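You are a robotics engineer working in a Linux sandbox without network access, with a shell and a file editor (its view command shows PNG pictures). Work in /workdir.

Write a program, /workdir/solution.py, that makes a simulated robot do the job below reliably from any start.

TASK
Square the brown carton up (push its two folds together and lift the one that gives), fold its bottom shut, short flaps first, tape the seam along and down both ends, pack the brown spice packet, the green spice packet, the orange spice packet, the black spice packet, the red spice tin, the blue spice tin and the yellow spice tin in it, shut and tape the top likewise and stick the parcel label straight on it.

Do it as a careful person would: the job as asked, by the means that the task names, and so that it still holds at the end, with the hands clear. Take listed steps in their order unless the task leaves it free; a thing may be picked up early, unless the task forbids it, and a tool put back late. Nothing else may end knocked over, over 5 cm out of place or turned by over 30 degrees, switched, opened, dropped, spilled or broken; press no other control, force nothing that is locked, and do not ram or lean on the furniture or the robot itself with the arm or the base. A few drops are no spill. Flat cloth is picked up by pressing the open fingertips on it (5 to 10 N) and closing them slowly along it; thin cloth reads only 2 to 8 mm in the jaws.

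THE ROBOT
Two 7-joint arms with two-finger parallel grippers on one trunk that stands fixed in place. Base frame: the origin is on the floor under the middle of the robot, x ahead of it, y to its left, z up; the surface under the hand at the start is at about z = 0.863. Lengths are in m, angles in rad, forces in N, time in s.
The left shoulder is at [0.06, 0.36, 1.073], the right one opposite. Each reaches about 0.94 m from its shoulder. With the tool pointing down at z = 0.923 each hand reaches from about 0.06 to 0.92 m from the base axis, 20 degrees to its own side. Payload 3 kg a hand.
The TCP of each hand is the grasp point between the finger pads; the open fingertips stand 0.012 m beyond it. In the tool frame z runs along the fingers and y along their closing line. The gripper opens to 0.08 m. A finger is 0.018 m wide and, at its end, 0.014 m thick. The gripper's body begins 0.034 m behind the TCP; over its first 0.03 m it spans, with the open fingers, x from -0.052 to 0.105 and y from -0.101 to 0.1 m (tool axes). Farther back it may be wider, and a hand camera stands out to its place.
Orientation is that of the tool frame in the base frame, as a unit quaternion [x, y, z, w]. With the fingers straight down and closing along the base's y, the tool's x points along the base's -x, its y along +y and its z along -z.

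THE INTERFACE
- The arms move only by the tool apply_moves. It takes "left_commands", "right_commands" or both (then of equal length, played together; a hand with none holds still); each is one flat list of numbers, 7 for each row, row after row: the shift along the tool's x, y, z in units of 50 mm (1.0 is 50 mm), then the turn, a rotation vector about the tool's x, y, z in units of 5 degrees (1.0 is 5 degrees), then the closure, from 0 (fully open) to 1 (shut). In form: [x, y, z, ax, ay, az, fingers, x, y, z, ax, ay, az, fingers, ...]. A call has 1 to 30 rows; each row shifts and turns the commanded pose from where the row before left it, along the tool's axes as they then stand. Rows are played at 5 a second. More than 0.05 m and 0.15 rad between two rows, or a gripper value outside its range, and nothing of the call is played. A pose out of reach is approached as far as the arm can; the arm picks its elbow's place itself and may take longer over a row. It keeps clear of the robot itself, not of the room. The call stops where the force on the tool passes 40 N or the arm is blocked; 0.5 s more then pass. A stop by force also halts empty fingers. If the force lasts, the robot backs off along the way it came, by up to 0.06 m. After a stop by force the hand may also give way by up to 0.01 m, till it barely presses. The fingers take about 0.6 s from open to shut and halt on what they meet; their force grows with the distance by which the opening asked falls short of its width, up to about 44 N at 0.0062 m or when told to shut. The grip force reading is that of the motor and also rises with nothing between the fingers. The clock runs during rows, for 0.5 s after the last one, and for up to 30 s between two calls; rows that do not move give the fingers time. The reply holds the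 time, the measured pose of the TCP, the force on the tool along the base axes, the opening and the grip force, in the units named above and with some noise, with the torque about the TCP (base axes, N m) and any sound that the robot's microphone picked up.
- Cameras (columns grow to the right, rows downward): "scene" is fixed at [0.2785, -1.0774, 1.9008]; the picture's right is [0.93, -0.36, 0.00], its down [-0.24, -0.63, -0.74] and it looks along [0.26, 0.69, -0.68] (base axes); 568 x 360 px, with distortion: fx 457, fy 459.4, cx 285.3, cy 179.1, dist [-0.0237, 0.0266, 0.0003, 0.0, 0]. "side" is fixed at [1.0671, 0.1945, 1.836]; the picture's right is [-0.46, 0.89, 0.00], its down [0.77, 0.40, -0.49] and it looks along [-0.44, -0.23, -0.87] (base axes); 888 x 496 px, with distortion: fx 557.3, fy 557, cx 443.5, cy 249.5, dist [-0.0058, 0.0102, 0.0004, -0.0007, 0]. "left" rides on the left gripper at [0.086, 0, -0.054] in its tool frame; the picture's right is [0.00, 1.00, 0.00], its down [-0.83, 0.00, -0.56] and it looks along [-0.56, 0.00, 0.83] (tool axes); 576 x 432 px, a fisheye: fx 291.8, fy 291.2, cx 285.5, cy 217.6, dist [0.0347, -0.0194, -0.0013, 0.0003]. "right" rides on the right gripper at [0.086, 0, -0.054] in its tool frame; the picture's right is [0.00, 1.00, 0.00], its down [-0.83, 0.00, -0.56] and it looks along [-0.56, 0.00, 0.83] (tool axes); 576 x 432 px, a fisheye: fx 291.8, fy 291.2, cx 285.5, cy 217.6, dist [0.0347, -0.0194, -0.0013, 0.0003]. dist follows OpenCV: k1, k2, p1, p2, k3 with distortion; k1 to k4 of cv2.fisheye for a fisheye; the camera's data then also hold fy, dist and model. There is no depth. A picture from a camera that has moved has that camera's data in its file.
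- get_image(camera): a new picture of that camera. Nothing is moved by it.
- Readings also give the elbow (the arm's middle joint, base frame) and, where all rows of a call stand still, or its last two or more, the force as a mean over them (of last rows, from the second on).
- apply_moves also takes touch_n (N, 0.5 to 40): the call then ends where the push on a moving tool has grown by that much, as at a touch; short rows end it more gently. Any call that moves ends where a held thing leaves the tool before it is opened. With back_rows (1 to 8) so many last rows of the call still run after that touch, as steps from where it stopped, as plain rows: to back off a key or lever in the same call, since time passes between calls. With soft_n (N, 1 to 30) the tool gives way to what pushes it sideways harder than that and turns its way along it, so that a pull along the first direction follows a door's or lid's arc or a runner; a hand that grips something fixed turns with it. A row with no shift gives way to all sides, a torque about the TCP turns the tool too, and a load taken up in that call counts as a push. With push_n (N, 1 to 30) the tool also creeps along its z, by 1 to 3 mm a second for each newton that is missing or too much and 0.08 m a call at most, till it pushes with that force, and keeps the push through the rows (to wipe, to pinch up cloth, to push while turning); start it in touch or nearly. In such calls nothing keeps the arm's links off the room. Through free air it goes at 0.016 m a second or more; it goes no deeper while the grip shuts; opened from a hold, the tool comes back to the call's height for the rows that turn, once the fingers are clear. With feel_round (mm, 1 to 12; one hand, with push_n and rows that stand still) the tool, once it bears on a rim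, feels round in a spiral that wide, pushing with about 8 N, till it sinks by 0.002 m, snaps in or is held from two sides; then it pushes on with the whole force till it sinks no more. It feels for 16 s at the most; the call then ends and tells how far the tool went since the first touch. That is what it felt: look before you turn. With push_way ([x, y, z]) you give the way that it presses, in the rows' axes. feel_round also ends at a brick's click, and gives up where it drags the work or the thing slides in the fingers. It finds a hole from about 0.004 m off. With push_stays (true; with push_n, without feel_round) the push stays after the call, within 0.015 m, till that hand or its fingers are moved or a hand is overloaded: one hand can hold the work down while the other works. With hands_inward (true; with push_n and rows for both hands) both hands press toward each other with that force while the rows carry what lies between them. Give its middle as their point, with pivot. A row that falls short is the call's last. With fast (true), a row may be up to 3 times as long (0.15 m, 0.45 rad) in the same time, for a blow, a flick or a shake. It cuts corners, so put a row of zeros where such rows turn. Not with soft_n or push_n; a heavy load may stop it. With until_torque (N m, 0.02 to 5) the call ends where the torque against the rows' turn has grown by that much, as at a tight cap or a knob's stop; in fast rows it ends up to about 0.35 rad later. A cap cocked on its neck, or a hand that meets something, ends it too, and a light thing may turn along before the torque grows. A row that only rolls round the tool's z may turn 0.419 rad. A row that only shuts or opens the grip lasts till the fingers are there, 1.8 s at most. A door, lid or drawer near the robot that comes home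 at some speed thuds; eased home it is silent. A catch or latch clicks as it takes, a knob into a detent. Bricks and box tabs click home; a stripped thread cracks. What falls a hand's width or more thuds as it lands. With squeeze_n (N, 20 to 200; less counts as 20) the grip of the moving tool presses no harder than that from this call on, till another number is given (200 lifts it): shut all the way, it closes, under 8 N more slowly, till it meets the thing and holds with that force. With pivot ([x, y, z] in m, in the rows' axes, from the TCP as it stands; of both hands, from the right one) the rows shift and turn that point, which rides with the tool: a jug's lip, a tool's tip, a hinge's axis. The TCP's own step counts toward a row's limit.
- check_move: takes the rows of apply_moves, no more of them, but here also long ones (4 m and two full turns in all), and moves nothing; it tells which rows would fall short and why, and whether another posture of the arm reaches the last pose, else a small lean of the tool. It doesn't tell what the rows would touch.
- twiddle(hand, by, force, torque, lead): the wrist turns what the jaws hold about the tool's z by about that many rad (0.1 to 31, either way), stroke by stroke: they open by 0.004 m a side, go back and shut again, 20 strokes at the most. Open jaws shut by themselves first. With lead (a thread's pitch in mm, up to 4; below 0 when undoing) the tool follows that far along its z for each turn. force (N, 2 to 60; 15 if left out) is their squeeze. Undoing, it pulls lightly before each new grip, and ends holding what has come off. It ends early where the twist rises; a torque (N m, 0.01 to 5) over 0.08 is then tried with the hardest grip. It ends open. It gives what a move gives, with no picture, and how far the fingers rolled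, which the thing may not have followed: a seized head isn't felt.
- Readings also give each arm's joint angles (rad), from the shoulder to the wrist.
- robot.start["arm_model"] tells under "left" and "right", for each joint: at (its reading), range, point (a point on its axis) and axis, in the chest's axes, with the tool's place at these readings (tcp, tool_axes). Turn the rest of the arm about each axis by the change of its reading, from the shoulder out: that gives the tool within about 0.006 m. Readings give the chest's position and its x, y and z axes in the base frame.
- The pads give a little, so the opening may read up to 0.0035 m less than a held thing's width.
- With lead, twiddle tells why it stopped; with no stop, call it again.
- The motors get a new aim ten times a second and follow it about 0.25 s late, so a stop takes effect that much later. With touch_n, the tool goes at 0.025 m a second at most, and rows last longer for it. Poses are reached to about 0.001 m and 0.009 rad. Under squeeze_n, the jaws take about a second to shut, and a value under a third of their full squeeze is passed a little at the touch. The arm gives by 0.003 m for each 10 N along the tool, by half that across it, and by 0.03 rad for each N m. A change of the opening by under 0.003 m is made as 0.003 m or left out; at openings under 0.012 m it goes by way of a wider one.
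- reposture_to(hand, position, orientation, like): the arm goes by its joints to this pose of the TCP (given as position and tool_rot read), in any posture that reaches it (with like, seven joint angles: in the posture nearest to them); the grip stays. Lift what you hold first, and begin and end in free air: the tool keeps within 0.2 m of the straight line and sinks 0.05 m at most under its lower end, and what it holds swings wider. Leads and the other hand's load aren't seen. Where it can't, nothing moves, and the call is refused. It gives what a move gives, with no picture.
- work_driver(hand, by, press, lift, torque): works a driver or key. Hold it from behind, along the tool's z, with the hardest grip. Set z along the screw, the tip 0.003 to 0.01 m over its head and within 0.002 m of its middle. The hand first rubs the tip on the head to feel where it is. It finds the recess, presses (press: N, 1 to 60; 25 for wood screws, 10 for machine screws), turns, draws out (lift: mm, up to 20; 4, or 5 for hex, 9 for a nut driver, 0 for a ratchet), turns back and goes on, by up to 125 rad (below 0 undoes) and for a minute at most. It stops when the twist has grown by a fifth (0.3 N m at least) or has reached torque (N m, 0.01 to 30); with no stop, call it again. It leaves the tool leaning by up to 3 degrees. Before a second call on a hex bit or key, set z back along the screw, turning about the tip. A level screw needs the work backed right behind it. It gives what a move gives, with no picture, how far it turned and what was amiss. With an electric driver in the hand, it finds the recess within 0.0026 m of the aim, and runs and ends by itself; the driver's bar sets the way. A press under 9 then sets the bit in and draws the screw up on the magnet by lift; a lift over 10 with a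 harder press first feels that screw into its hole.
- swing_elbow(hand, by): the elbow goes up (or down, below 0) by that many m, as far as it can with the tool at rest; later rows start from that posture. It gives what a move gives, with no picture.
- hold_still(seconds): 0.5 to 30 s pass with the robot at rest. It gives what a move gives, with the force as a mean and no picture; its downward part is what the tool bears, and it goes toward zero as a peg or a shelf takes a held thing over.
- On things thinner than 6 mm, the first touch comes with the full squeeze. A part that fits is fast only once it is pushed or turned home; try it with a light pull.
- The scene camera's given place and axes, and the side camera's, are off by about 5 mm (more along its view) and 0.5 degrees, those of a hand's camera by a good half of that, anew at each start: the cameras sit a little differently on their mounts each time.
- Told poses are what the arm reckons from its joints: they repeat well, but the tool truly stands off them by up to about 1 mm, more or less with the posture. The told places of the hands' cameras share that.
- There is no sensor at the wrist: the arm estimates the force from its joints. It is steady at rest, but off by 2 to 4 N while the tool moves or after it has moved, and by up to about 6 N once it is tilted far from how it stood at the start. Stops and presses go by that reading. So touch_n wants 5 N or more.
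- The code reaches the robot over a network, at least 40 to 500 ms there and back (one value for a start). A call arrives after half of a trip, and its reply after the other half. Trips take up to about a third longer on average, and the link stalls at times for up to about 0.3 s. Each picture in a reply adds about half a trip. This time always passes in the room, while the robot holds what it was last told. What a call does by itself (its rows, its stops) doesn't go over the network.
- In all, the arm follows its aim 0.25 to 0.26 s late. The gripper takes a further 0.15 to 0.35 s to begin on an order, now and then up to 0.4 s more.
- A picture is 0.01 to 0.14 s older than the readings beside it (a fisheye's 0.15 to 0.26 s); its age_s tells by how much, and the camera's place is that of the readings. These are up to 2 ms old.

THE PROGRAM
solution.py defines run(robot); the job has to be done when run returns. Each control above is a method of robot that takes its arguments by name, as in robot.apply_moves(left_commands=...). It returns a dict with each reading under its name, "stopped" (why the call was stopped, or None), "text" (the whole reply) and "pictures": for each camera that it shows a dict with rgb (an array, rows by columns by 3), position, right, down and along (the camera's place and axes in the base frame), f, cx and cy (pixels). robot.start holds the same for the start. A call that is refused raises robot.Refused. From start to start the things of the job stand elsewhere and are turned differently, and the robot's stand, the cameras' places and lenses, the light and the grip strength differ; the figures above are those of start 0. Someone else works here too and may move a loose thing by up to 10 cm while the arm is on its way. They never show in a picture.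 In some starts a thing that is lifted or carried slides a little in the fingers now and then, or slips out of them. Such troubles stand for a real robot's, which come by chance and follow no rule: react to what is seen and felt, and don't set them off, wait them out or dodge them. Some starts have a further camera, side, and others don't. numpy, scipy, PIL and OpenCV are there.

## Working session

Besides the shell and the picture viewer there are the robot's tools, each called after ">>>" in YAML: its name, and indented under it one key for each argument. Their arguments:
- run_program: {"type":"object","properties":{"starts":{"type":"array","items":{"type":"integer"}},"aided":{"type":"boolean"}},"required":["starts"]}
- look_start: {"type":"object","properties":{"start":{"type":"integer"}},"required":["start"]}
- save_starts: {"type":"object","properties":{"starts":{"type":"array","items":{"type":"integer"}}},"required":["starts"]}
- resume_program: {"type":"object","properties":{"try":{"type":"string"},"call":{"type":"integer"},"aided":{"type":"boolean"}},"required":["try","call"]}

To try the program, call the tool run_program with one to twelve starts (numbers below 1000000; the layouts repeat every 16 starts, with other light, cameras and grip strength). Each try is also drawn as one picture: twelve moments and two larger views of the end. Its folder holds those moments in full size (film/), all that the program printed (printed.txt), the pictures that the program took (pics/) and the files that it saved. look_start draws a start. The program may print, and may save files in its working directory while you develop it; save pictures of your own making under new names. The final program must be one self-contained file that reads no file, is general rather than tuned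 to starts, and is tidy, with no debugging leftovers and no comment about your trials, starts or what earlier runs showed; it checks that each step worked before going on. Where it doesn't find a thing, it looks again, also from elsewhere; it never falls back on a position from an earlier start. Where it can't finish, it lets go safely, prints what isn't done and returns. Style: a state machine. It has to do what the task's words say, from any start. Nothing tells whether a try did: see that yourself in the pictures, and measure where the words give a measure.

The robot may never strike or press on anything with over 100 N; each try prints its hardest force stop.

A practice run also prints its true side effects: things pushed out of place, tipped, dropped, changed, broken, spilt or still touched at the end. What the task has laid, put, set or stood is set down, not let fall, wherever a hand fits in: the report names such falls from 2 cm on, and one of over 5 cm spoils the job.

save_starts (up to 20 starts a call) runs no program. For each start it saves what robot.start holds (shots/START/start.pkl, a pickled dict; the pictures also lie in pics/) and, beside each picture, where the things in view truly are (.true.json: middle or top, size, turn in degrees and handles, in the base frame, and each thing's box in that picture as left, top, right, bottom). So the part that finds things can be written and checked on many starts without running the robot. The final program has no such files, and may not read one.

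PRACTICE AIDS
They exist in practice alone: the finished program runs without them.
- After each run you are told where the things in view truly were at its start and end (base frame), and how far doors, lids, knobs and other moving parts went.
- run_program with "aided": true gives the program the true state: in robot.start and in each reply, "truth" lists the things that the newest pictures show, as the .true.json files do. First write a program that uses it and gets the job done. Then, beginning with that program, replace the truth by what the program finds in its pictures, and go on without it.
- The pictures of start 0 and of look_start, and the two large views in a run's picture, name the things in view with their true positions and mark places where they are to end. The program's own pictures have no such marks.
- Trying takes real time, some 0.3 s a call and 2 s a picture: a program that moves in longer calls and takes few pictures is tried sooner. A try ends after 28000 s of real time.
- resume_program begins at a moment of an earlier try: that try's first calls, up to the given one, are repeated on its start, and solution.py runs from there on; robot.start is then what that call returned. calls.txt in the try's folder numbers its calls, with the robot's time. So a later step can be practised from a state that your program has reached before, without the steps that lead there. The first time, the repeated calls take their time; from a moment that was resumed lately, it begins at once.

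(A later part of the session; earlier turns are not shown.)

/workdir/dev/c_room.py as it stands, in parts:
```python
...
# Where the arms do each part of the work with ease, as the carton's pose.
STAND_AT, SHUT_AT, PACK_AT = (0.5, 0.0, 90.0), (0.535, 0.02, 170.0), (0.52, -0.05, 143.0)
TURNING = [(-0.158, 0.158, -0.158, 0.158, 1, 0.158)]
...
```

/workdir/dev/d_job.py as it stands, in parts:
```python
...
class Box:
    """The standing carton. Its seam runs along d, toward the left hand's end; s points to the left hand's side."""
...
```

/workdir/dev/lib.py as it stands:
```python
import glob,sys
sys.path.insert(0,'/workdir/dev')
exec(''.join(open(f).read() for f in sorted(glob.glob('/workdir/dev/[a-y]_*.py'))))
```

```bash
cd /workdir; sed -n 300,580p dev/d_job.py
```

```text
            right = (0.0495 + 0.171 * cosd(angle - rock) - 0.0054 * early - bite) * e
            right[2] = 0.0015 + 0.171 * sind(angle - rock) + 0.008 * early
            return {"left": (middle + left + up * Z, turn(across, -lean) @ tool(-Z, -e), 0.05),
                    "right": (middle + right + up * Z, turn(across, -6 * early) @ tool(-Z, e), 0.05)}

        arms.travel(**{h: [folds(2, -0.012, up)[h] for up in (0.18, 0.05)] for h in HANDS})
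        arms.trim(*HANDS)
        if arms.sweep(folds, [(2, -0.012, 0.05), (2, -0.012, 0)], touch_n=10):
            raise Trouble("a hand met something beside the carton")
        arms.sweep(folds, [(2, -0.012)] + [(2, 0.007)] * 4, speed=0.02)
        squeeze = (arms.force("right") - arms.force("left")) @ e / 2
        if squeeze < 4:
            raise Trouble("the hands are not at the folds")
        bite = 0.007 + (min(25 + 3 * self.attempt, 31) - squeeze) / 2000
        arms.sweep(folds, [(2, 0.007), (2, bite), (2, bite), (5, bite)], speed=0.008)
        arms.sweep(folds, [(5, bite), (9, bite), (14, 0.85 * bite), (21, 0.6 * bite), (28, 0.35 * bite), (47, 0.001)], speed=0.025)
        arms.sweep(folds, [(47, 0.001), (62, 0), (80, 0), (100, 0), (128, 0)], speed=0.04)
        arms.wait(5)
        arms.sweep(folds, [(128, 0), (100, 0), (84, 0)], speed=0.04)
        (left, _), (right, _) = arms.aim["left"], arms.aim["right"]
        arms.move(right=[(right + 0.03 * e + 0.02 * Z,), (right + 0.03 * e + 0.1 * Z,)], left=[(left - 0.015 * e,), (left - 0.05 * e + 0.02 * Z,)], speed=0.05)
        arms.move(left=[(left - 0.06 * e + 0.22 * Z,)])
        self.tube = np.array([*(middle - 0.082 * e)[:2], flat[2]])
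        del self.room.at["flat"]
        return "stand"

    def stand(self):
        """Takes the lying carton by its two short bottom flaps and stands it on its top."""
        arms = self.arms
        self.tube, angle = self.find_carton({angle: lying_tube(angle) for angle in range(35, 100, 7)}, self.tube)
        e = turn(Z, self.tube[2]) @ X
        bottom, middle = np.cross(e, Z), placed((0, 0, 0.089), self.tube)
        R = tool(-bottom - Z, Z)

        def flap(k, angle, back=0.0, up=0.0):
            return middle - k * 0.1215 * e + 0.12 * (e * cosd(angle) + Z * sind(angle)) + (up - 0.0855) * Z + (0.1255 + back) * bottom, R

        def carrying(t, gap):
            Q = turn(Z, t * wrap(STAND_AT[2] - 180 - self.tube[2])) @ turn(e, -90 * t)
            centre = middle + t * (np.array([*STAND_AT[:2], 0]) - middle)
            centre[2] = TABLE + 0.1355 * sind(90 * t) + 0.089 * cosd(90 * t) + gap
            return {h: (centre + Q @ (flap(k, 90)[0] - middle), Q @ R) for h, k in SIDE.items()}

        arms.travel(**{h: [(flap(k, angle, 0.02, 0.24)[0] - k * 0.05 * e, tool(-Z, -bottom), 0.08), flap(k, angle, 0.04, 0.1), flap(k, angle, 0.035, 0.02)] for h, k in SIDE.items()})
        arms.trim(*HANDS)
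        self.both(lambda k: [flap(k, angle), (None, None, 0.02), (*flap(k, 90), 0.008)], speed=0.05)
        arms.shut(*HANDS)
        if min(arms.opening(h) for h in HANDS) < 0.0015:
            raise Trouble("a flap is not in the fingers")
        arms.sweep(carrying, [(0, 0), (0, 0.045), (0.7, 0.045), (1, 0.025)], speed=0.08, spin=0.4)
        arms.sweep(carrying, [(1, 0.025), (1, 0.002)], speed=0.03)
        self.both(lambda k: [(None, None, 0.06)] * 3)
        arms.move(**{h: [(arms.aim[h][0] + [0, 0, 0.045],), (arms.aim[h][0] + [-0.04, 0.03 * k, 0.08], tool(-Z, X))] for h, k in SIDE.items()})
        self.box = Box(STAND_AT, CREASE["bottom"])
        return "fold"

    def turn_box(self, goal):
        """Carries the open carton to a pose by its short flaps."""
        arms = self.arms
        for _ in range(3):
            self.find_box(0)
            box = self.box
            if math.dist(box.pose[:2], goal[:2]) < 0.012 and abs(box.pose[2] - goal[2]) < 4:
                return
            arms.travel(**{h: [(*box.pinch(k, 0.035), 0.07)] for h, k in SIDE.items()})
            if self.both(lambda k: [box.pinch(k, -0.015)], touch_n=8):
                raise Trouble("a finger came down on a flap")
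            arms.shut(*HANDS)
            ways = [Box(pose, box.height) for pose in np.linspace(box.pose, goal, 8)]
            self.both(lambda k: [way.pinch(k, -0.007) for way in ways] + [ways[-1].pinch(k, -0.0155)], speed=0.08, spin=0.5)
            self.both(lambda k: [(None, None, 0.06)] * 3 + [(*ways[-1].pinch(k, 0.035), 0.08)])
            self.box = ways[-1]
        raise Trouble("the carton does not stay where it is put")

    # ------------------------------------------------------------ shutting and taping

    def fold(self):
        """Folds the short flaps in, then holds them down with one hand while the first long flap goes over them."""
        arms = self.arms
        self.turn_box(SHUT_AT)
        box = self.box

        def short(inside, up):
            return {h: box.short_flap(k, inside, up) for h, k in SIDE.items()}

        def between(up):
            return box.at(0, 0.045, up + 0.012), tool(-Z, box.s)

        def pushing(hand, angle):
            """The fingertips begin on the flap's edge, so that they press the carton down rather than over."""
            r, lap = np.interp(angle, [0, 35, 60, 90], [0.082, 0.082, 0.07, 0.052]), np.interp(angle, [35, 60], [0.009, 0])
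            off = 0.002 + 0.018 * max(0, sind(angle - 60))
            return box.long_flap(SIDE[hand], r * sind(angle) - off * cosd(angle) + lap * cosd(30), r * cosd(angle) + off * sind(angle) + lap * sind(30))

        def swing(hand):
            arms.move(**{hand: [pushing(hand, 1)]}, speed=0.03)
            arms.sweep(lambda angle: {hand: pushing(hand, angle)}, [1, 35, 60, 93], speed=0.04)

        arms.travel(**{h: [step] for h, step in short(-0.03, 0.1).items()})
        arms.trim(*HANDS)
        arms.sweep(short, [(-0.03, 0.1), (-0.03, 0.05), (0.024, 0.05), (0.024, -0.014)], speed=0.06)
        arms.wait(4)
        arms.sweep(short, [(0.024, -0.014), (0.024, 0.04), (0.01, 0.11)], speed=0.08)
        arms.move(left=[between(0.11), between(0.05)], right=[box.long_flap(-1, -0.03, 0.12), box.long_flap(-1, 0.006, 0.1)])
        arms.move(left=[between(-0.012)], speed=0.05)
        swing("right")
        arms.move(left=[between(0.1), box.long_flap(1, 0.006, 0.115), box.long_flap(1, 0.006, 0.1)])
        swing("left")
        arms.wait(2)
        self.both(lambda k: [box.long_flap(k, inside, up) for inside, up in ((0.04, 0.035), (-0.02, 0.07), (-0.05, 0.12))], speed=0.08)
        return "tape"

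    def tape(self):
        if self.find_box(0, 15, 30, 45, 60) < 30:
            raise Trouble("the flaps did not stay folded")
        self.take_gun()
        self.lay_tape()
        self.return_gun()
        if self.find_box(50, 90, first=self.box.ends()) < 90 or min(self.box.tape_seen(*self.views[:2])) < 0.1:
            raise Trouble("the tape has gaps")
        return "flip" if self.side == "bottom" else "label"

    def gun_grasp(self, back=0.0):
        pose = self.room.at["gun"]
        return placed(GUN_GRIP - back * X, pose), turn(Z, pose[2]) @ GUN_TOOL

    def take_gun(self):
        """Grips the handle with one finger up against the roll, which braces the gun in the jaws."""
        arms, room = self.arms, self.room
        p, R = self.gun_grasp(0.015)
        arms.travel(right=[(p + 0.3 * Z, R, 0.05), (p + 0.15 * Z,)])
        pose, score = refine([self.view("right")], SHAPES["gun"], room.at["gun"])
        if score < 2 * SEEN:
            raise Trouble("the tape gun is not where it was")
        room.at["gun"] = pose
        p, R = self.gun_grasp(0.015)
        arms.move(right=[(p + 0.06 * Z, R)])
        arms.trim("right")
        if arms.move(right=[(p,)], touch_n=8):
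            raise Trouble("the hand met something on its way to the tape gun")
        p, R = self.gun_grasp(-0.005)
        arms.move(right=[(None, None, 0.028)] * 3 + [(p,), (), ()], speed=0.02)
        arms.shut("right")
        if not 0.018 < arms.opening("right") < 0.025:
            raise Trouble("the tape gun is not in the fingers")
        arms.move(right=[(p + 0.03 * Z,), (p + 0.25 * Z,)], speed=0.1)

    def lay_tape(self):
        """Up one end, along the seam and down the other end, while the left hand holds the flaps."""
        arms, box = self.arms, self.box

        def roll(keys, **options):
            arms.sweep(lambda along, up, lean: {"right": box.roller(along, up, lean)}, keys, **options)

        arms.travel(right=[([0.52, -0.3, 1.2],), ([0.55, -0.2, 1.25], box.roller(0, 0, 90)[1])], left=[(), box.astride(0.1, 0.075)])
        arms.move(left=[box.astride(*key) for key in ((0.05, 0.075), (0.035, 0.055), (0.02, 0.04), (-0.002, 0.04))], speed=0.05)
        arms.press("left", -Z, 14)
        arms.travel(right=[box.roller(-0.2, 0.15, 45)])
        roll([(-0.2, 0.15, 45), (-0.16, 0.06, -5), (-0.15, -0.06, -5)])
        arms.trim("right")
        arms.heard, firm = "", np.interp(arms.last["right_grip_force"], [22, 34], [0, 0.006])
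        for n, wall in enumerate(-0.12 - firm + np.array([0, 0.004, 0.008])):
            dabs = [(along, up, -5) for up in np.linspace(-0.058, -0.006, 6) for along in (-0.128, wall, wall)]
            roll([(-0.15, 0.005, -5)] * (n > 0) + [(-0.15, -0.06, -5), *dabs, (-0.127, 0.008, -5)], speed=0.05)
            if "rip" in arms.heard:
                break
        up = 0.018
        roll([(-0.127, 0.008, -5), (-0.127, up, 0)] + [(-0.113, up, 22)] * 4)
        free, push = arms.force("right")[2], 0
        while push < 6.5:
            up -= min(8 - push, 6) * 0.00022
            if up < 0.003:
                raise Trouble("the roller does not bear on the carton")
            roll([(-0.113, up, 22)] * 3)
            push = arms.force("right")[2] - free
        roll([(-0.113, up, 22), (-0.045, up, 22)], speed=0.05)
        arms.move(left=[box.astride(0.03, 0.04), *(box.long_flap(1, 0.04, *key) for key in ((0.045, 0.07), (0.03, 0.03), (0.014, 0.03)))], speed=0.1)
        arms.raise_elbow("left")
        arms.press("left", -Z, 18)
        roll([(-0.045, up, 22), (-0.045, up - 0.002, 40), (-0.045, up - 0.006, 56)])
        roll([(-0.045, up - 0.006, 56), (0.112, up - 0.006, 56)], speed=0.05)
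        roll([(0.112, up - 0.006, 56), (0.122, up - 0.002, 56), (0.13, 0.014, 56), (0.142, 0.01, 56), (0.143, -0.008, 56)], speed=0.04)
        wall = 0.125 + firm / 3
        roll([(0.143, -0.008, 56), (wall, -0.006, 56), (wall, -0.006, 56), (wall, -0.06, 56)], speed=0.04)
        roll([(wall, -0.06, 56), (0.15, -0.06, 56), (0.16, 0.06, 56)], speed=0.1)

    def return_gun(self):
        arms, box = self.arms, self.box
        p, R = self.gun_grasp()
        arms.move(left=[box.long_flap(1, 0.04, 0.04, 0.03), box.long_flap(1, -0.08, 0.12, 0.03)])
        arms.travel(right=[box.roller(0.15, 0.1, 70), ([0.45, -0.2, 1.25], box.roller(0, 0, 90)[1]), ([0.5, -0.33, 1.2], R), (p + 0.15 * Z,), (p + 0.06 * Z,)])
        arms.trim("right")
        arms.move(right=[(p + 0.001 * Z,)], touch_n=12)
        arms.move(right=[(None, None, 0.04)] * 3 + [self.gun_grasp(0.012), (p + 0.1 * Z,), (p + 0.3 * Z,)])

    def flip(self):
        """Turns the carton over between the two hands."""
        arms, box = self.arms, self.box

        def holding(gap, height, roll, tilt):
            return {h: box.flank(k, gap, height, roll, tilt) for h, k in SIDE.items()}

        arms.travel(**{h: [step] for h, step in holding(0.07, 0.27, 0, 90).items()})
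        arms.sweep(holding, [(0.07, 0.27, 0, 90), (0.05, 0.16, 0, 35), (0.015, 0.108, 0, 35)])
        arms.trim(*HANDS)
        arms.sweep(holding, [(0.015, 0.108, 0, 35), (-0.004, 0.108, 0, 35)], speed=0.03)
        arms.sweep(holding, [(-0.004, 0.108, 0, 35), (-0.004, 0.19, 0, 0)], speed=0.06, spin=0.4)
        arms.sweep(holding, [(-0.004, 0.19, 0, 0), (-0.004, 0.19, 180, 0)], spin=0.5)
        arms.sweep(holding, [(-0.004, 0.19, 180, 0), (-0.004, 0.11, 180, -20), (-0.004, 0.09, 180, -20)], speed=0.06, spin=0.4)
        arms.sweep(holding, [(-0.004, 0.09, 180, -20), (-0.004, 0.08, 180, -20)], speed=0.02)
        arms.sweep(holding, [(-0.004, 0.08, 180, -20), (0.04, 0.085, 180, -20), (0.07, 0.2, 180, -30), (0.09, 0.28, 160, -70)], speed=0.1)
        self.side = "top"
        return "present"

    # ------------------------------------------------------------ packing

    def present(self):
        self.turn_box(PACK_AT)
        self.refind_items()
        return "pack"

    def pack(self):
        """Sets the next item into the middle of its lane and pushes it to its end."""
        arms, room, name = self.arms, self.room, ITEMS[len(self.packed)]
        if self.attempt:
            self.refind_items()
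        if not room.grasp(name, room.at[name], True):
            self.park(name)
            return "pack"
        pose, score = refine([self.view("right")], standing(CREASE["top"], 0), self.box.pose)
        if score > 1.5 * SEEN:
            self.box, room.at["open"] = Box(pose, CREASE["top"]), pose
        else:
            self.find_box(0)
        box, (lane, end, inner) = self.box, SLOTS[name]
        p, R, opening = self.pick(name, True)
        entry = 0 if end else -0.016 * (lane > 0)
        arms.travel(left=[self.above(p, R, 0.25), box.inside(lane, entry, 0.25)])
        arms.trim("left")
        arms.move(left=[box.inside(lane, entry, 0.17)])
        if arms.move(left=[box.inside(lane, entry, 0.041)], touch_n=8):
            raise Trouble("the hand met something in the carton")
        along, tilt = {1: (0.028, 15), 0: (entry, 0), -1: (-0.016, 0)}[end]
        arms.move(left=[box.inside(lane, along, 0.041, tilt)], speed=0.04, spin=0.3)
        arms.move(left=[(None, None, arms.opening("left") + 0.011)] * 4 + [box.inside(lane, along - 0.03 * sind(tilt), 0.07, tilt)], speed=0.05)
        self.packed.append(name)
        del room.at[name]
        if end:
            behind, tilt = {1: (-0.016, 0), -1: (0.028, 15)}[end]
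            arms.move(left=[(None, None, 0.0)] * 2 + [box.inside(lane, behind, 0.07, tilt)], speed=0.06, spin=0.4)
            if not arms.move(left=[box.inside(lane, behind, 0.043, tilt)], touch_n=8):
                along = min(0.016, inner - 0.014)
                spread = np.linspace(0, 2 * (inner - 0.014 - along), 8)
                arms.move(left=[box.inside(lane, end * along, 0.041), *((None, None, gap) for gap in spread), (), ()], speed=0.04, spin=0.3)
        arms.move(left=[(*box.inside(lane, 0, 0.08), 0.04), box.inside(lane, 0, 0.25)], speed=0.1)
        return "pack" if len(self.packed) < len(ITEMS) else "fold"

    # ------------------------------------------------------------ the label

    def label(self):
        """Peels the label off by its overhanging end, and lays it lengthwise on the top, far end first."""
        arms, box, feeder = self.arms, self.box, self.room.at["feeder"]
        way = turn(Z, feeder[2]) @ X
        tip = placed((-0.044, 0, 0.075), feeder)
        arms.travel(right=[(*pinching(tip - 0.04 * way + 0.2 * Z, way, 45), 0.04), pinching(tip - 0.04 * way, way, 45)])
        arms.trim("right")
        arms.move(right=[pinching(tip, way, 45)], speed=0.05)
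        arms.move(right=[(*pinching(tip + up * Z, way, 45), opening) for up, opening in ((0, 0.02), (0.005, 0.008), (0.012, 0), (0.018, 0), (0.018, 0))], squeeze_n=200)
        arms.move(right=[pinching(tip + 0.04 * Z, way, 45), pinching(tip + 0.2 * Z, way, 45)], speed=0.04)
        far, way = box.at(-0.052, -0.04, 0.002), -box.d

        def laying(back, up, pitch):
            return {"right": pinching(far - back * way + up * Z, way, pitch)}

        arms.travel(right=[laying(0.059, 0.15, 45)["right"]], speed=0.15)
        arms.trim("right")
        arms.sweep(laying, [(0.059, 0.15, 45), (0.059, 0.083, 45), (0.078, 0.06, 45), (0.087, 0.042, 45), (0.0915, 0.028, 48), (0.092, 0.024, 50)], speed=0.03)
        arms.move(right=[(None, None, 0.014)] * 4)
        arms.sweep(laying, [(0.092, 0.024, 50), (0.12, 0.03, 50), (0.15, 0.07, 50)], speed=0.03)
        self.find_box(90)
        return "done"
```

```bash
cd /workdir; cat dev/z_dev.py dev/mock.py dev/res.py dev/sm.sh dev/lg.sh dev/mk.sh dev/ov.py
```

```text
# ---------------- dev harness ----------------
import pickle, json, time, os
STD=('t:','stops so far','left_','right_','chest','left joints allow','right joints allow')
def f3(v,n=3): return '('+','.join('%.*f'%(n,x) for x in v)+')'
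LOGF=open('log.txt','w'); JF=open('readings.txt','w')
def log(*a,**k): print(*a,file=LOGF,flush=True)
class Log:
    def __init__(s,robot):
        s._r=robot; s.start=robot.start; s.Refused=robot.Refused; s.n=0; s.truth={}; s.take(robot.start); s.quiet=False; s.abort=True; s.shots=[]; s.tag=''; s.op={}
    def take(s,r):
        s.now=r.get('truth',[]) or []
        for t in s.now: s.truth[t['name']]=t
    def brief(s):
        o=[]
        for t in s.now:
            n=t['name'].replace('brown carton','').strip()
            if 'now' in t: o.append('%s=%.1f'%(''.join(w[0] for w in n.split()),t['now']))
            elif n=='': o.append('C%s y%.0f t%.0f'%(f3(t['centre']),t['yaw'],t['tilt']))
        return ' '.join(sorted(o))
    def __getattr__(s,name):
        fn=getattr(s._r,name)
        def call(**kw):
            s.n+=1
            try: r=fn(**kw)
            except s._r.Refused as e:
                log('#%d %s REFUSED %s'%(s.n,name,e)); raise
            if 'truth' in r: s.take(r)
            extra=[l for l in r['text'].split('\n') if not l.startswith(STD) and l!='taken' and l!=r.get('stopped')]
            if name=='get_image':
                s.shots.append(dict(tag=s.tag,opening=s.op.get(kw['camera']),hand=kw['camera'],pic={k:v for k,v in r['pictures'][kw['camera']].items() if k!='rgb'},truth=r.get('truth'),n=s.n)); pickle.dump(s.shots,open('shots.pkl','wb'))
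                if not s.quiet: log('#%d img %s %s'%(s.n,kw['camera'],s.brief()))
                return r
            hs=[h for h in HANDS if h+'_commands' in kw or kw.get('hand')==h] or list(HANDS)
            o='#%d %s t%.0f'%(s.n,'' if name=='apply_moves' else name,r.get('t',0))
            if 'left_position' in r:
                s.op={h:r[h+'_opening'] for h in HANDS}; s.J={h:r[h+'_joint angles'] for h in HANDS}
                print(json.dumps(dict(n=s.n,tag=s.tag,**{k:np.asarray(v).tolist() for k,v in r.items() if k.startswith(('left_','right_'))})),file=JF,flush=True)
                for h in hs: o+=' %s%s F%s o%.4f'%(h[0].upper(),f3(r[h+'_position'],4),f3(r[h+'_ft_force'],1),r[h+'_opening'])
            if not s.quiet or r.get('stopped'): log(o,s.brief(),'STOP:'+str(r['stopped'])[:110] if r.get('stopped') else '',' | '.join(extra)[:400],flush=True)
            if s.abort and r.get('stopped') and 'touch_n' not in kw:
                s._r.get_image(camera='scene'); raise RuntimeError('stop')
            return r
        return call

def joints(A): log('   J',A.last['left_joint angles'],A.last['right_joint angles'])
def dump(r):
    for t in r.now:
        if 'spice' not in t['name']: log('  ',{k:v for k,v in t.items() if k not in('box','moves','shut_open','size','handles','axis')})
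STATES='survey clear slide square stand fold tape flip present pack label wipe tidy check'.split()
class Halt(Exception): pass
def dev(robot,saved=None,until=None,hook=None):
    r=Log(robot); r.abort=False
    if saved: r.n=saved['n']; r.start=r.hold_still(seconds=0.5)
    j=Job(r); dumps=[]; state='survey'
    if saved:
        j.room.at,j.room.edges=saved['at'],saved['edges']; j.__dict__.update(saved['job']); state=saved['state']
        j.box=Box(*saved['box']) if saved['box'] else None
        if not saved.get('off'): j.arms.aim,j.arms.told_opening=saved['aim'],saved['told']
    def wrapstate(name,fn):
        def call():
            r.tag=name; log('== %s (%s, try %d) @%d'%(name,j.side,j.attempt,r.n))
            dumps.append(pickle.loads(pickle.dumps(dict(n=r.n,state=name,at=j.room.at,edges=j.room.edges,box=j.box and (j.box.pose,j.box.height),aim=j.arms.aim,told=j.arms.told_opening,job={k:v for k,v in j.__dict__.items() if k not in('robot','arms','room','box','views') and not callable(v)}))))
            pickle.dump(dumps,open('states.pkl','wb'))
            if until and (name==until or name+j.side==until): raise Halt
            try: return fn()
            except (Trouble,robot.Refused) as e: log('!! %s: %s'%(name,e)); r.get_image(camera='scene'); raise
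        return call
    for name in STATES:
        if hasattr(j,name): setattr(j,name,wrapstate(name,getattr(j,name)))
    fc=j.find_carton
    def find_carton(shapes,near,*a):
        pose,key=fc(shapes,near,*a); T={t['name']:t for t in r.now}; o=''
        if 'brown carton' in T:
            c=T['brown carton']; C=np.array(c['centre']); w=T.get('brown carton back wall'); e=turn(Z,c['yaw'])@X
            if 'flat' in j.room.at: C=C+0.0855*e
            elif c["tilt"]>60 and "brown carton inside" in T: C=np.array(T["brown carton inside"]["top"])
            o='err(%.0f,%.0f,%.1f)'%(*((pose[:2]-C[:2])*1e3),wrap(pose[2]-c['yaw'],0,180))
        log('-- carton %s key %s %s'%(f3(pose),key,o)); return pose,key
    j.find_carton=find_carton
    ts=Box.tape_seen
    def tape_seen(b,*v):
        g=ts(b,*v); log('-- tape',' '.join('%d'%(100*x) for x in g)); return g
    Box.tape_seen=tape_seen
    if hook: hook(j,r)
    try: j.run(state)
    except (Halt,SystemExit): pass
    log('== end @%d'%r.n)
    return j,r
"""mock.py LAYOUT..: dry run with ideal vision; reports IK trouble and hand/obstacle overlaps"""
exec(open('/workdir/dev/lib.py').read())
import pickle,kin,sys,collections
L=pickle.load(open('/workdir/v/layouts.pkl','rb'))
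class Mock:
    class Refused(Exception): pass
    def __init__(s):
        st=kin._s; s.q={h:np.array(st[h+'_joint angles']) for h in HANDS}; s.P={h:kin.ARM[h].fk(s.q[h])[:2] for h in HANDS}; s.o=dict.fromkeys(HANDS,0.08); s.t=0; s.n=0; s.pics=0; s.f=0
        s.start=s.reply(); s.bad={}; s.state=''
    def reply(s,stop=None):
        r={'stopped':stop,'text':'heard: rip'}
        for h in HANDS:
            o=s.o[h]
            if o<0.001: o={'clear':0.043,'pack':0.043,'tape':0.022}.get(s.state,0.003)
            r.update({h+'_position':s.P[h][0],h+'_tool_rot':Rotation.from_matrix(s.P[h][1]).as_quat(),h+'_opening':o,h+'_ft_force':[0,0,s.n*4.0],h+'_grip_force':30})
        return r
    def note(s,k,v):
        k=(s.state,k)
        if k not in s.bad or v[0]<s.bad[k][0]: s.bad[k]=v
    def apply_moves(s,**kw):
        s.n+=1; R_={h:np.reshape(kw[h+'_commands'],(-1,7)) for h in HANDS if h+'_commands' in kw}
        for i in range(len(next(iter(R_.values())))):
            s.t+=0.2
            for h,rows in R_.items():
                r=rows[i]; assert np.linalg.norm(r[:3])<=1.0001 and np.linalg.norm(r[3:6])*math.radians(5)<=0.15001,r
                if 'touch_n' in kw: s.t+=max(0,np.linalg.norm(r[:3])*0.05/0.025-0.2)/len(R_)
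                p,R=s.P[h]; p=p+R@r[:3]*0.05; R=R@Rotation.from_rotvec(np.radians(r[3:6]*5)).as_matrix(); s.P[h]=(p,R); s.o[h]=0.08*(1-r[6])
                if IK:
                    q,ok=kin.ARM[h].ik(p,R,s.q[h],it=25,pull=0.1); s.q[h]=q
                    if not ok: s.note(h+' ik',(-round(float(np.linalg.norm(kin.ARM[h].fk(q)[0]-p)),3),s.n,np.round(p,2).tolist(),np.round(q,1).tolist()))
                pts=hand_points(h,p,R,s.o[h])
                for n in s.job.room.at:
                    if n in('flat','open') or (n in ITEMS and s.state in('clear','pack')) or (n=='gun' and s.state=='tape' and h=='right') or (n=='feeder' and s.state=='label'): continue
                    d=distance(pts,BULK[n],s.job.room.at[n]).min()
                    if d<0.004: s.note(h+' '+n,(round(float(d),3),s.n))
            if IK and i%2==0:
                g=kin.gap(*(kin.balls(h,s.q[h]) for h in HANDS))
                if g<0.0: s.note('arms',(round(float(g),3),s.n))
        s.t+=0.7
        return s.reply('as much as was asked' if 'touch_n' in kw and s.state=='slide' else None)
    def hold_still(s,seconds): s.t+=seconds; return s.reply()
IK='noik' not in sys.argv
for k in [int(a) for a in sys.argv[1:] if a.isdigit()]:
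    m=Mock(); j=Job(m); m.job=j; at,near,left=L[k]
    def view(h): m.pics+=1
    j.view=view; globals().update(refine=lambda v,s,p,*a:(np.array(p,float),0.5))
    def survey():
        for pl in LOOKOUTS[:3]: j.look(pl)
        j.room.at=dict(at); j.room.edges=(near,min(left,max(at[n][1] for n in ITEMS)+0.1)); return 'clear'
    j.survey=survey; j.find_items=lambda v:[]
    def fc(shapes,near,first=BESIDE):
        j.views=j.look(first); K=list(shapes); return np.array(near,float),(77 if 77 in K else K[-1])
    j.find_carton=fc
    for name in 'survey clear slide square stand fold tape flip present pack label'.split():
        def w(name=name,fn=getattr(j,name)):
            m.state=name; return fn()
        setattr(j,name,w)
    if os.path.exists('/workdir/dev/mockhook.py') if (os:=__import__('os')) else 0: exec(open('/workdir/dev/mockhook.py').read())
    j.run(); print(k,'t=%.0f calls %d pics %d'%(m.t,m.n,m.pics))
    for key,v in m.bad.items(): print('   ',*key,v)
#!/usr/bin/env python3
"""res.py RUN CALL [state]: prints a line SAVED=... for the state that began at that call"""
import sys,pickle,base64,glob,os
d=glob.glob('/workdir/runs/%s*'%sys.argv[1])[0]
S=[s for s in pickle.load(open(d+'/states.pkl','rb')) if s['n']==int(sys.argv[2])][-1]
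if len(sys.argv)>3: S['state']=sys.argv[3]
S['off']=int(os.environ.get('OFF',0)); S['n']+=S['off']
print('import base64\nSAVED=pickle.loads(base64.b64decode(%r))'%base64.b64encode(pickle.dumps(S)).decode())
#!/bin/bash
# summary of runs: states, troubles, vision errors
for d in /workdir/runs/${1:-$(basename $(/workdir/dev/last.sh) | cut -c1-3)}*; do echo "# $(basename $d)"; grep -E '^(==|!!|--)' $d/log.txt | sed 's/ (\(bottom\|top\), try 0)//; s/^== //; s/-- carton ([^)]*) key/c/' | tr '\n' ';' | cut -c1-${W:-1500}; echo; tail -n 3 $d/printed.txt | cut -c1-300; done
#!/bin/bash
# compact log of a run: lg.sh [run] ; FROM=call TO=call
d=$(ls -d /workdir/runs/${1:-$(basename $(/workdir/dev/last.sh))}* | head -1)
grep -v ' img ' $d/log.txt | awk -v a=${FROM:-0} -v b=${TO:-99999} '/^#/{n=substr($1,2)+0} n>=a&&n<=b' | sed 's/[a-z]*f=-\?0.[0-4] *//g; s/ [blr]w=[0-9.]*\( .*[lr]w=\)/\1/; s/ lw=[0-9.]*\( .*rw=\)/\1/; s/ o0.07[89].//g; s/STOP:stopped in row/STOP/; s/the force on the tool changed by as much as was asked.*/touch/' | sed "${SED:-}" | cut -c1-${W:-200}
#!/bin/bash
# build dev solution: parts + harness + experiment from stdin
cd /workdir; cat dev/[a-y]_*.py dev/z_dev.py - > solution.py; python3 -m py_compile solution.py
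"""helpers: views from a run's shots, overlays"""
exec(open('/workdir/dev/lib.py').read())
import data,pickle,os
from PIL import Image
def run_dir(n): return sorted(glob.glob('/workdir/runs/%s*'%n))[0]
def mounts_of(d): return pickle.load(open((d if os.path.exists(d+'/states.pkl') else run_dir('054'))+'/states.pkl','rb'))[-1]['job']['mounts']
def views_of(run,ns):
    d=run_dir(run); M=mounts_of(d); S={s['n']:s for s in data.shots(d)}
    return [View(data.pic(S[n]),S[n]['hand'],S[n]['opening'],M[S[n]['hand']]) for n in ns]
def pix(v,P):
    x,y,z=((np.atleast_2d(P)-v.eye)@v.axes.T).T; c=v.picture; r=np.maximum(np.hypot(x,y),1e-9); a=np.arctan2(r,z); s=a*np.polyval([*c['dist'][::-1],1],a*a)/r
    return np.c_[x*s*c['f']+c['cx'],y*s*c['fy']+c['cy']]
def draw(v,parts=(),pose=None,like=None,pts=None):
    im=np.ascontiguousarray(v.picture['rgb'] if like is None else np.uint8(np.dstack([v.likeness(like)*255]*3)))
    im=im.copy()
    for col,c in parts:
        P=placed(c,pose); ahead=P.mean(0)-v.eye; pl=tool(ahead,v.axes[0])[:,:2]; R=P-v.eye; f=R@pl/(R@ahead)[:,None]
        H=P[cv2.convexHull(np.float32(f),returnPoints=False)[:,0]]
        for a,b in zip(H,np.roll(H,-1,0)):
            for u in pix(v,np.linspace(a,b,25)): cv2.circle(im,(int(round(u[0])),int(round(u[1]))),0,(255,0,255),-1)
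    if pts is not None:
        for u in pix(v,pts): cv2.circle(im,(int(round(u[0])),int(round(u[1]))),1,(0,255,255),-1)
    return im[::-1,::-1]
def sheet(ims,cols,scale=1,out='/workdir/v/m.png'):
    h,w=ims[0].shape[:2]; ims=list(ims)+[np.zeros_like(ims[0])]*(-len(ims)%cols)
    W=np.vstack([np.hstack(ims[i:i+cols]) for i in range(0,len(ims),cols)])
    Image.fromarray(W).resize((int(W.shape[1]*scale),int(W.shape[0]*scale)),Image.LANCZOS).save(out)
def wall(run,n=None,pose=(0.5375,0.018,170),h=0.187,k=-1,hand='left'):
    d=run_dir(run); n=n or [s['n'] for s in data.shots(d) if s['hand']==hand][-1]
    v,=views_of(run,[n]); b=Box(pose,h); v.hidden[:]=False
    P=b.at(k*0.1235,0,0)+np.arange(-0.1,0.1,0.0005)[None,:,None]*b.s+np.arange(0.02,-0.12,-0.0005)[:,None,None]*Z
    im=np.dstack([np.nan_to_num(v.sample(np.float32(v.picture['rgb'][...,c]),P)) for c in range(3)]).astype(np.uint8).copy()
    for u in np.arange(0,0.11,0.02): cv2.line(im,(0,int((u+0.02)/0.0005)),(30,int((u+0.02)/0.0005)),(0,0,0)); cv2.putText(im,'%d'%round(u*1000),(32,int((u+0.02)/0.0005)+4),0,0.4,(0,0,0))
    return im
```

```bash
cd /workdir
sed -i 's/(0.535, 0.02, 170.0)/(0.54, 0.02, 176.0)/' dev/c_room.py
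sed -i 's/wall = 0.125 + firm \/ 3/wall = 0.127 + firm \/ 4/' dev/d_job.py
cat > dev/mockhook.py <<'E'
j.arms.raise_elbow=lambda h:None
Box.tape_seen=lambda *a:[1]
E
time python3 dev/mock.py 2 2>&1 | tail -20
```

```text
square: the hands are not at the folds
real	0m3.537s
user	0m3.607s
sys	0m0.072s
```

```bash
cd /workdir; sed -i "s/h+'_ft_force':\[0,0,s.n\*4.0\]/h+'_ft_force':[0,20*SIDE[h],s.n*4.0]/" dev/mock.py; time python3 dev/mock.py 2 2>&1 | tail -20
```

```text
2 t=803 calls 273 pics 63
    fold right ik (-0.005, 49, [0.74, 0.01, 1.11], [0.4, 0.9, 0.2, 0.6, -0.1, 1.7, -1.0])
    flip left green (-0.016, 100)
    label right ik (-0.004, 273, [0.47, -0.09, 1.16], [-1.2, -1.7, 0.9, 2.3, 1.5, 1.9, 2.1])
real	0m13.285s
user	0m13.422s
sys	0m0.040s
```

```bash
cd /workdir; sed -i 's/(0.54, 0.02, 176.0)/(0.538, 0.02, 176.0)/' dev/c_room.py; (dev/res.py 063 284; echo "def run(robot): dev(robot,SAVED)") | dev/mk.sh; ls runs | tail -3
```

```text
062_start18
063_start18
064_start18
```

>>> resume_program:
  try: "063_start18"
  call: 284
  aided: true

```text
start 18: the program ran to its end; ended at 1003 s after 79 calls; force stops 0; side effects: none; picture: runs/065_start18/film.png
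truly, at the start (base frame, m): brown carton middle [0.689, -0.019, 0.865], turned -90.0 degrees; spice packet middle [0.726, 0.163, 0.882], turned -81.0 degrees; brown carton inside top [0.644, -0.019, 0.951], turned -90.0 degrees; spice packet middle [0.905, 0.153, 0.882], turned -33.0 degrees; spice packet middle [0.818, 0.232, 0.882], turned -5.0 degrees; spice packet middle [0.631, 0.359, 0.882], turned -154.0 degrees; spice tin middle [0.589, 0.224, 0.882], turned 125.0 degrees; spice tin middle [0.443, 0.213, 0.882], turned -155.0 degrees; spice tin middle [0.667, 0.278, 0.882], turned -15.0 degrees; parcel label middle [0.746, -0.591, 0.938], turned -89.0 degrees; brown carton back bottom flap middle [0.596, -0.19, 0.875], turned to 0.0 degrees (shut 90.0, open 0.0); brown carton right bottom flap middle [0.601, -0.225, 0.868], turned to -0.0 degrees (shut 90.0, open 0.0); brown carton front bottom flap middle [0.595, -0.02, 0.865], turned to 0.0 degrees (shut 90.0, open 0.0); brown carton left bottom flap middle [0.598, 0.015, 0.872], turned to 0.0 degrees (shut 90.0, open 0.0); brown carton back wall middle [0.69, -0.189, 0.875], turned to 178.0 degrees (shut 90.0, open 0.0); brown carton left wall middle [0.688, 0.016, 0.872], turned to 2.0 degrees (shut 90.0, open 0.0)
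truly, at the end (base frame, m): brown carton middle [0.532, -0.068, 0.915], turned 175.0 degrees; brown carton inside top [0.54, 0.019, 0.871], turned 175.0 degrees; spice packet middle [0.449, 0.063, 0.889], turned 84.0 degrees; spice tin middle [0.448, 0.0, 0.89], turned 165.0 degrees; parcel label middle [0.533, -0.021, 0.968], turned -95.0 degrees; brown carton right top flap middle [0.46, 0.026, 0.962], turned to 90.0 degrees (shut 90.0, open 0.0); brown carton front top flap middle [0.536, -0.025, 0.966], turned to 90.2 degrees (shut 90.0, open 0.0); brown carton back top flap middle [0.541, 0.063, 0.966], turned to 90.2 degrees (shut 90.0, open 0.0); brown carton right wall middle [0.417, 0.03, 0.915], turned to 89.1 degrees (shut 90.0, open 0.0); brown carton left top flap middle [0.617, 0.012, 0.962], turned to 90.0 degrees (shut 90.0, open 0.0); brown carton back wall middle [0.545, 0.106, 0.915], turned to 90.9 degrees (shut 90.0, open 0.0); brown carton back bottom flap middle [0.541, 0.063, 0.865], turned to 90.0 degrees (shut 90.0, open 0.0); brown carton left wall middle [0.66, 0.008, 0.915], turned to 89.1 degrees (shut 90.0, open 0.0); cutlery drawer middle [0.433, -0.134, 0.703], slid to 0.0 (shut 0.0, open 0.288)
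truly, parts that move: brown carton back bottom flap turns from 90 (shut) to 0 (open) degrees: 0 at the start, 0 to 90 on the way, 90 at the end; brown carton right bottom flap turns from 90 (shut) to 0 (open) degrees: -0 at the start, -0 to 89.8 on the way, 89.8 at the end; brown carton front bottom flap turns from 90 (shut) to 0 (open) degrees: 0 at the start, 0 to 90 on the way, 90 at the end; brown carton left bottom flap turns from 90 (shut) to 0 (open) degrees: 0 at the start, 0 to 89.8 on the way, 89.7 at the end; brown carton back wall turns from 90 (shut) to 0 (open) degrees: 178 at the start, 90.9 to 178 on the way, 90.9 at the end; brown carton left wall turns from 90 (shut) to 0 (open) degrees: 2 at the start, 2 to 89.1 on the way, 89.1 at the end; brown carton front top flap turns from 90 (shut) to 0 (open) degrees: 1.2 at the start, 1.1 to 90.3 on the way, 90.2 at the end; brown carton back top flap turns from 90 (shut) to 0 (open) degrees: 1.2 at the start, 1 to 90.3 on the way, 90.2 at the end
label: a pose was out of reach
```

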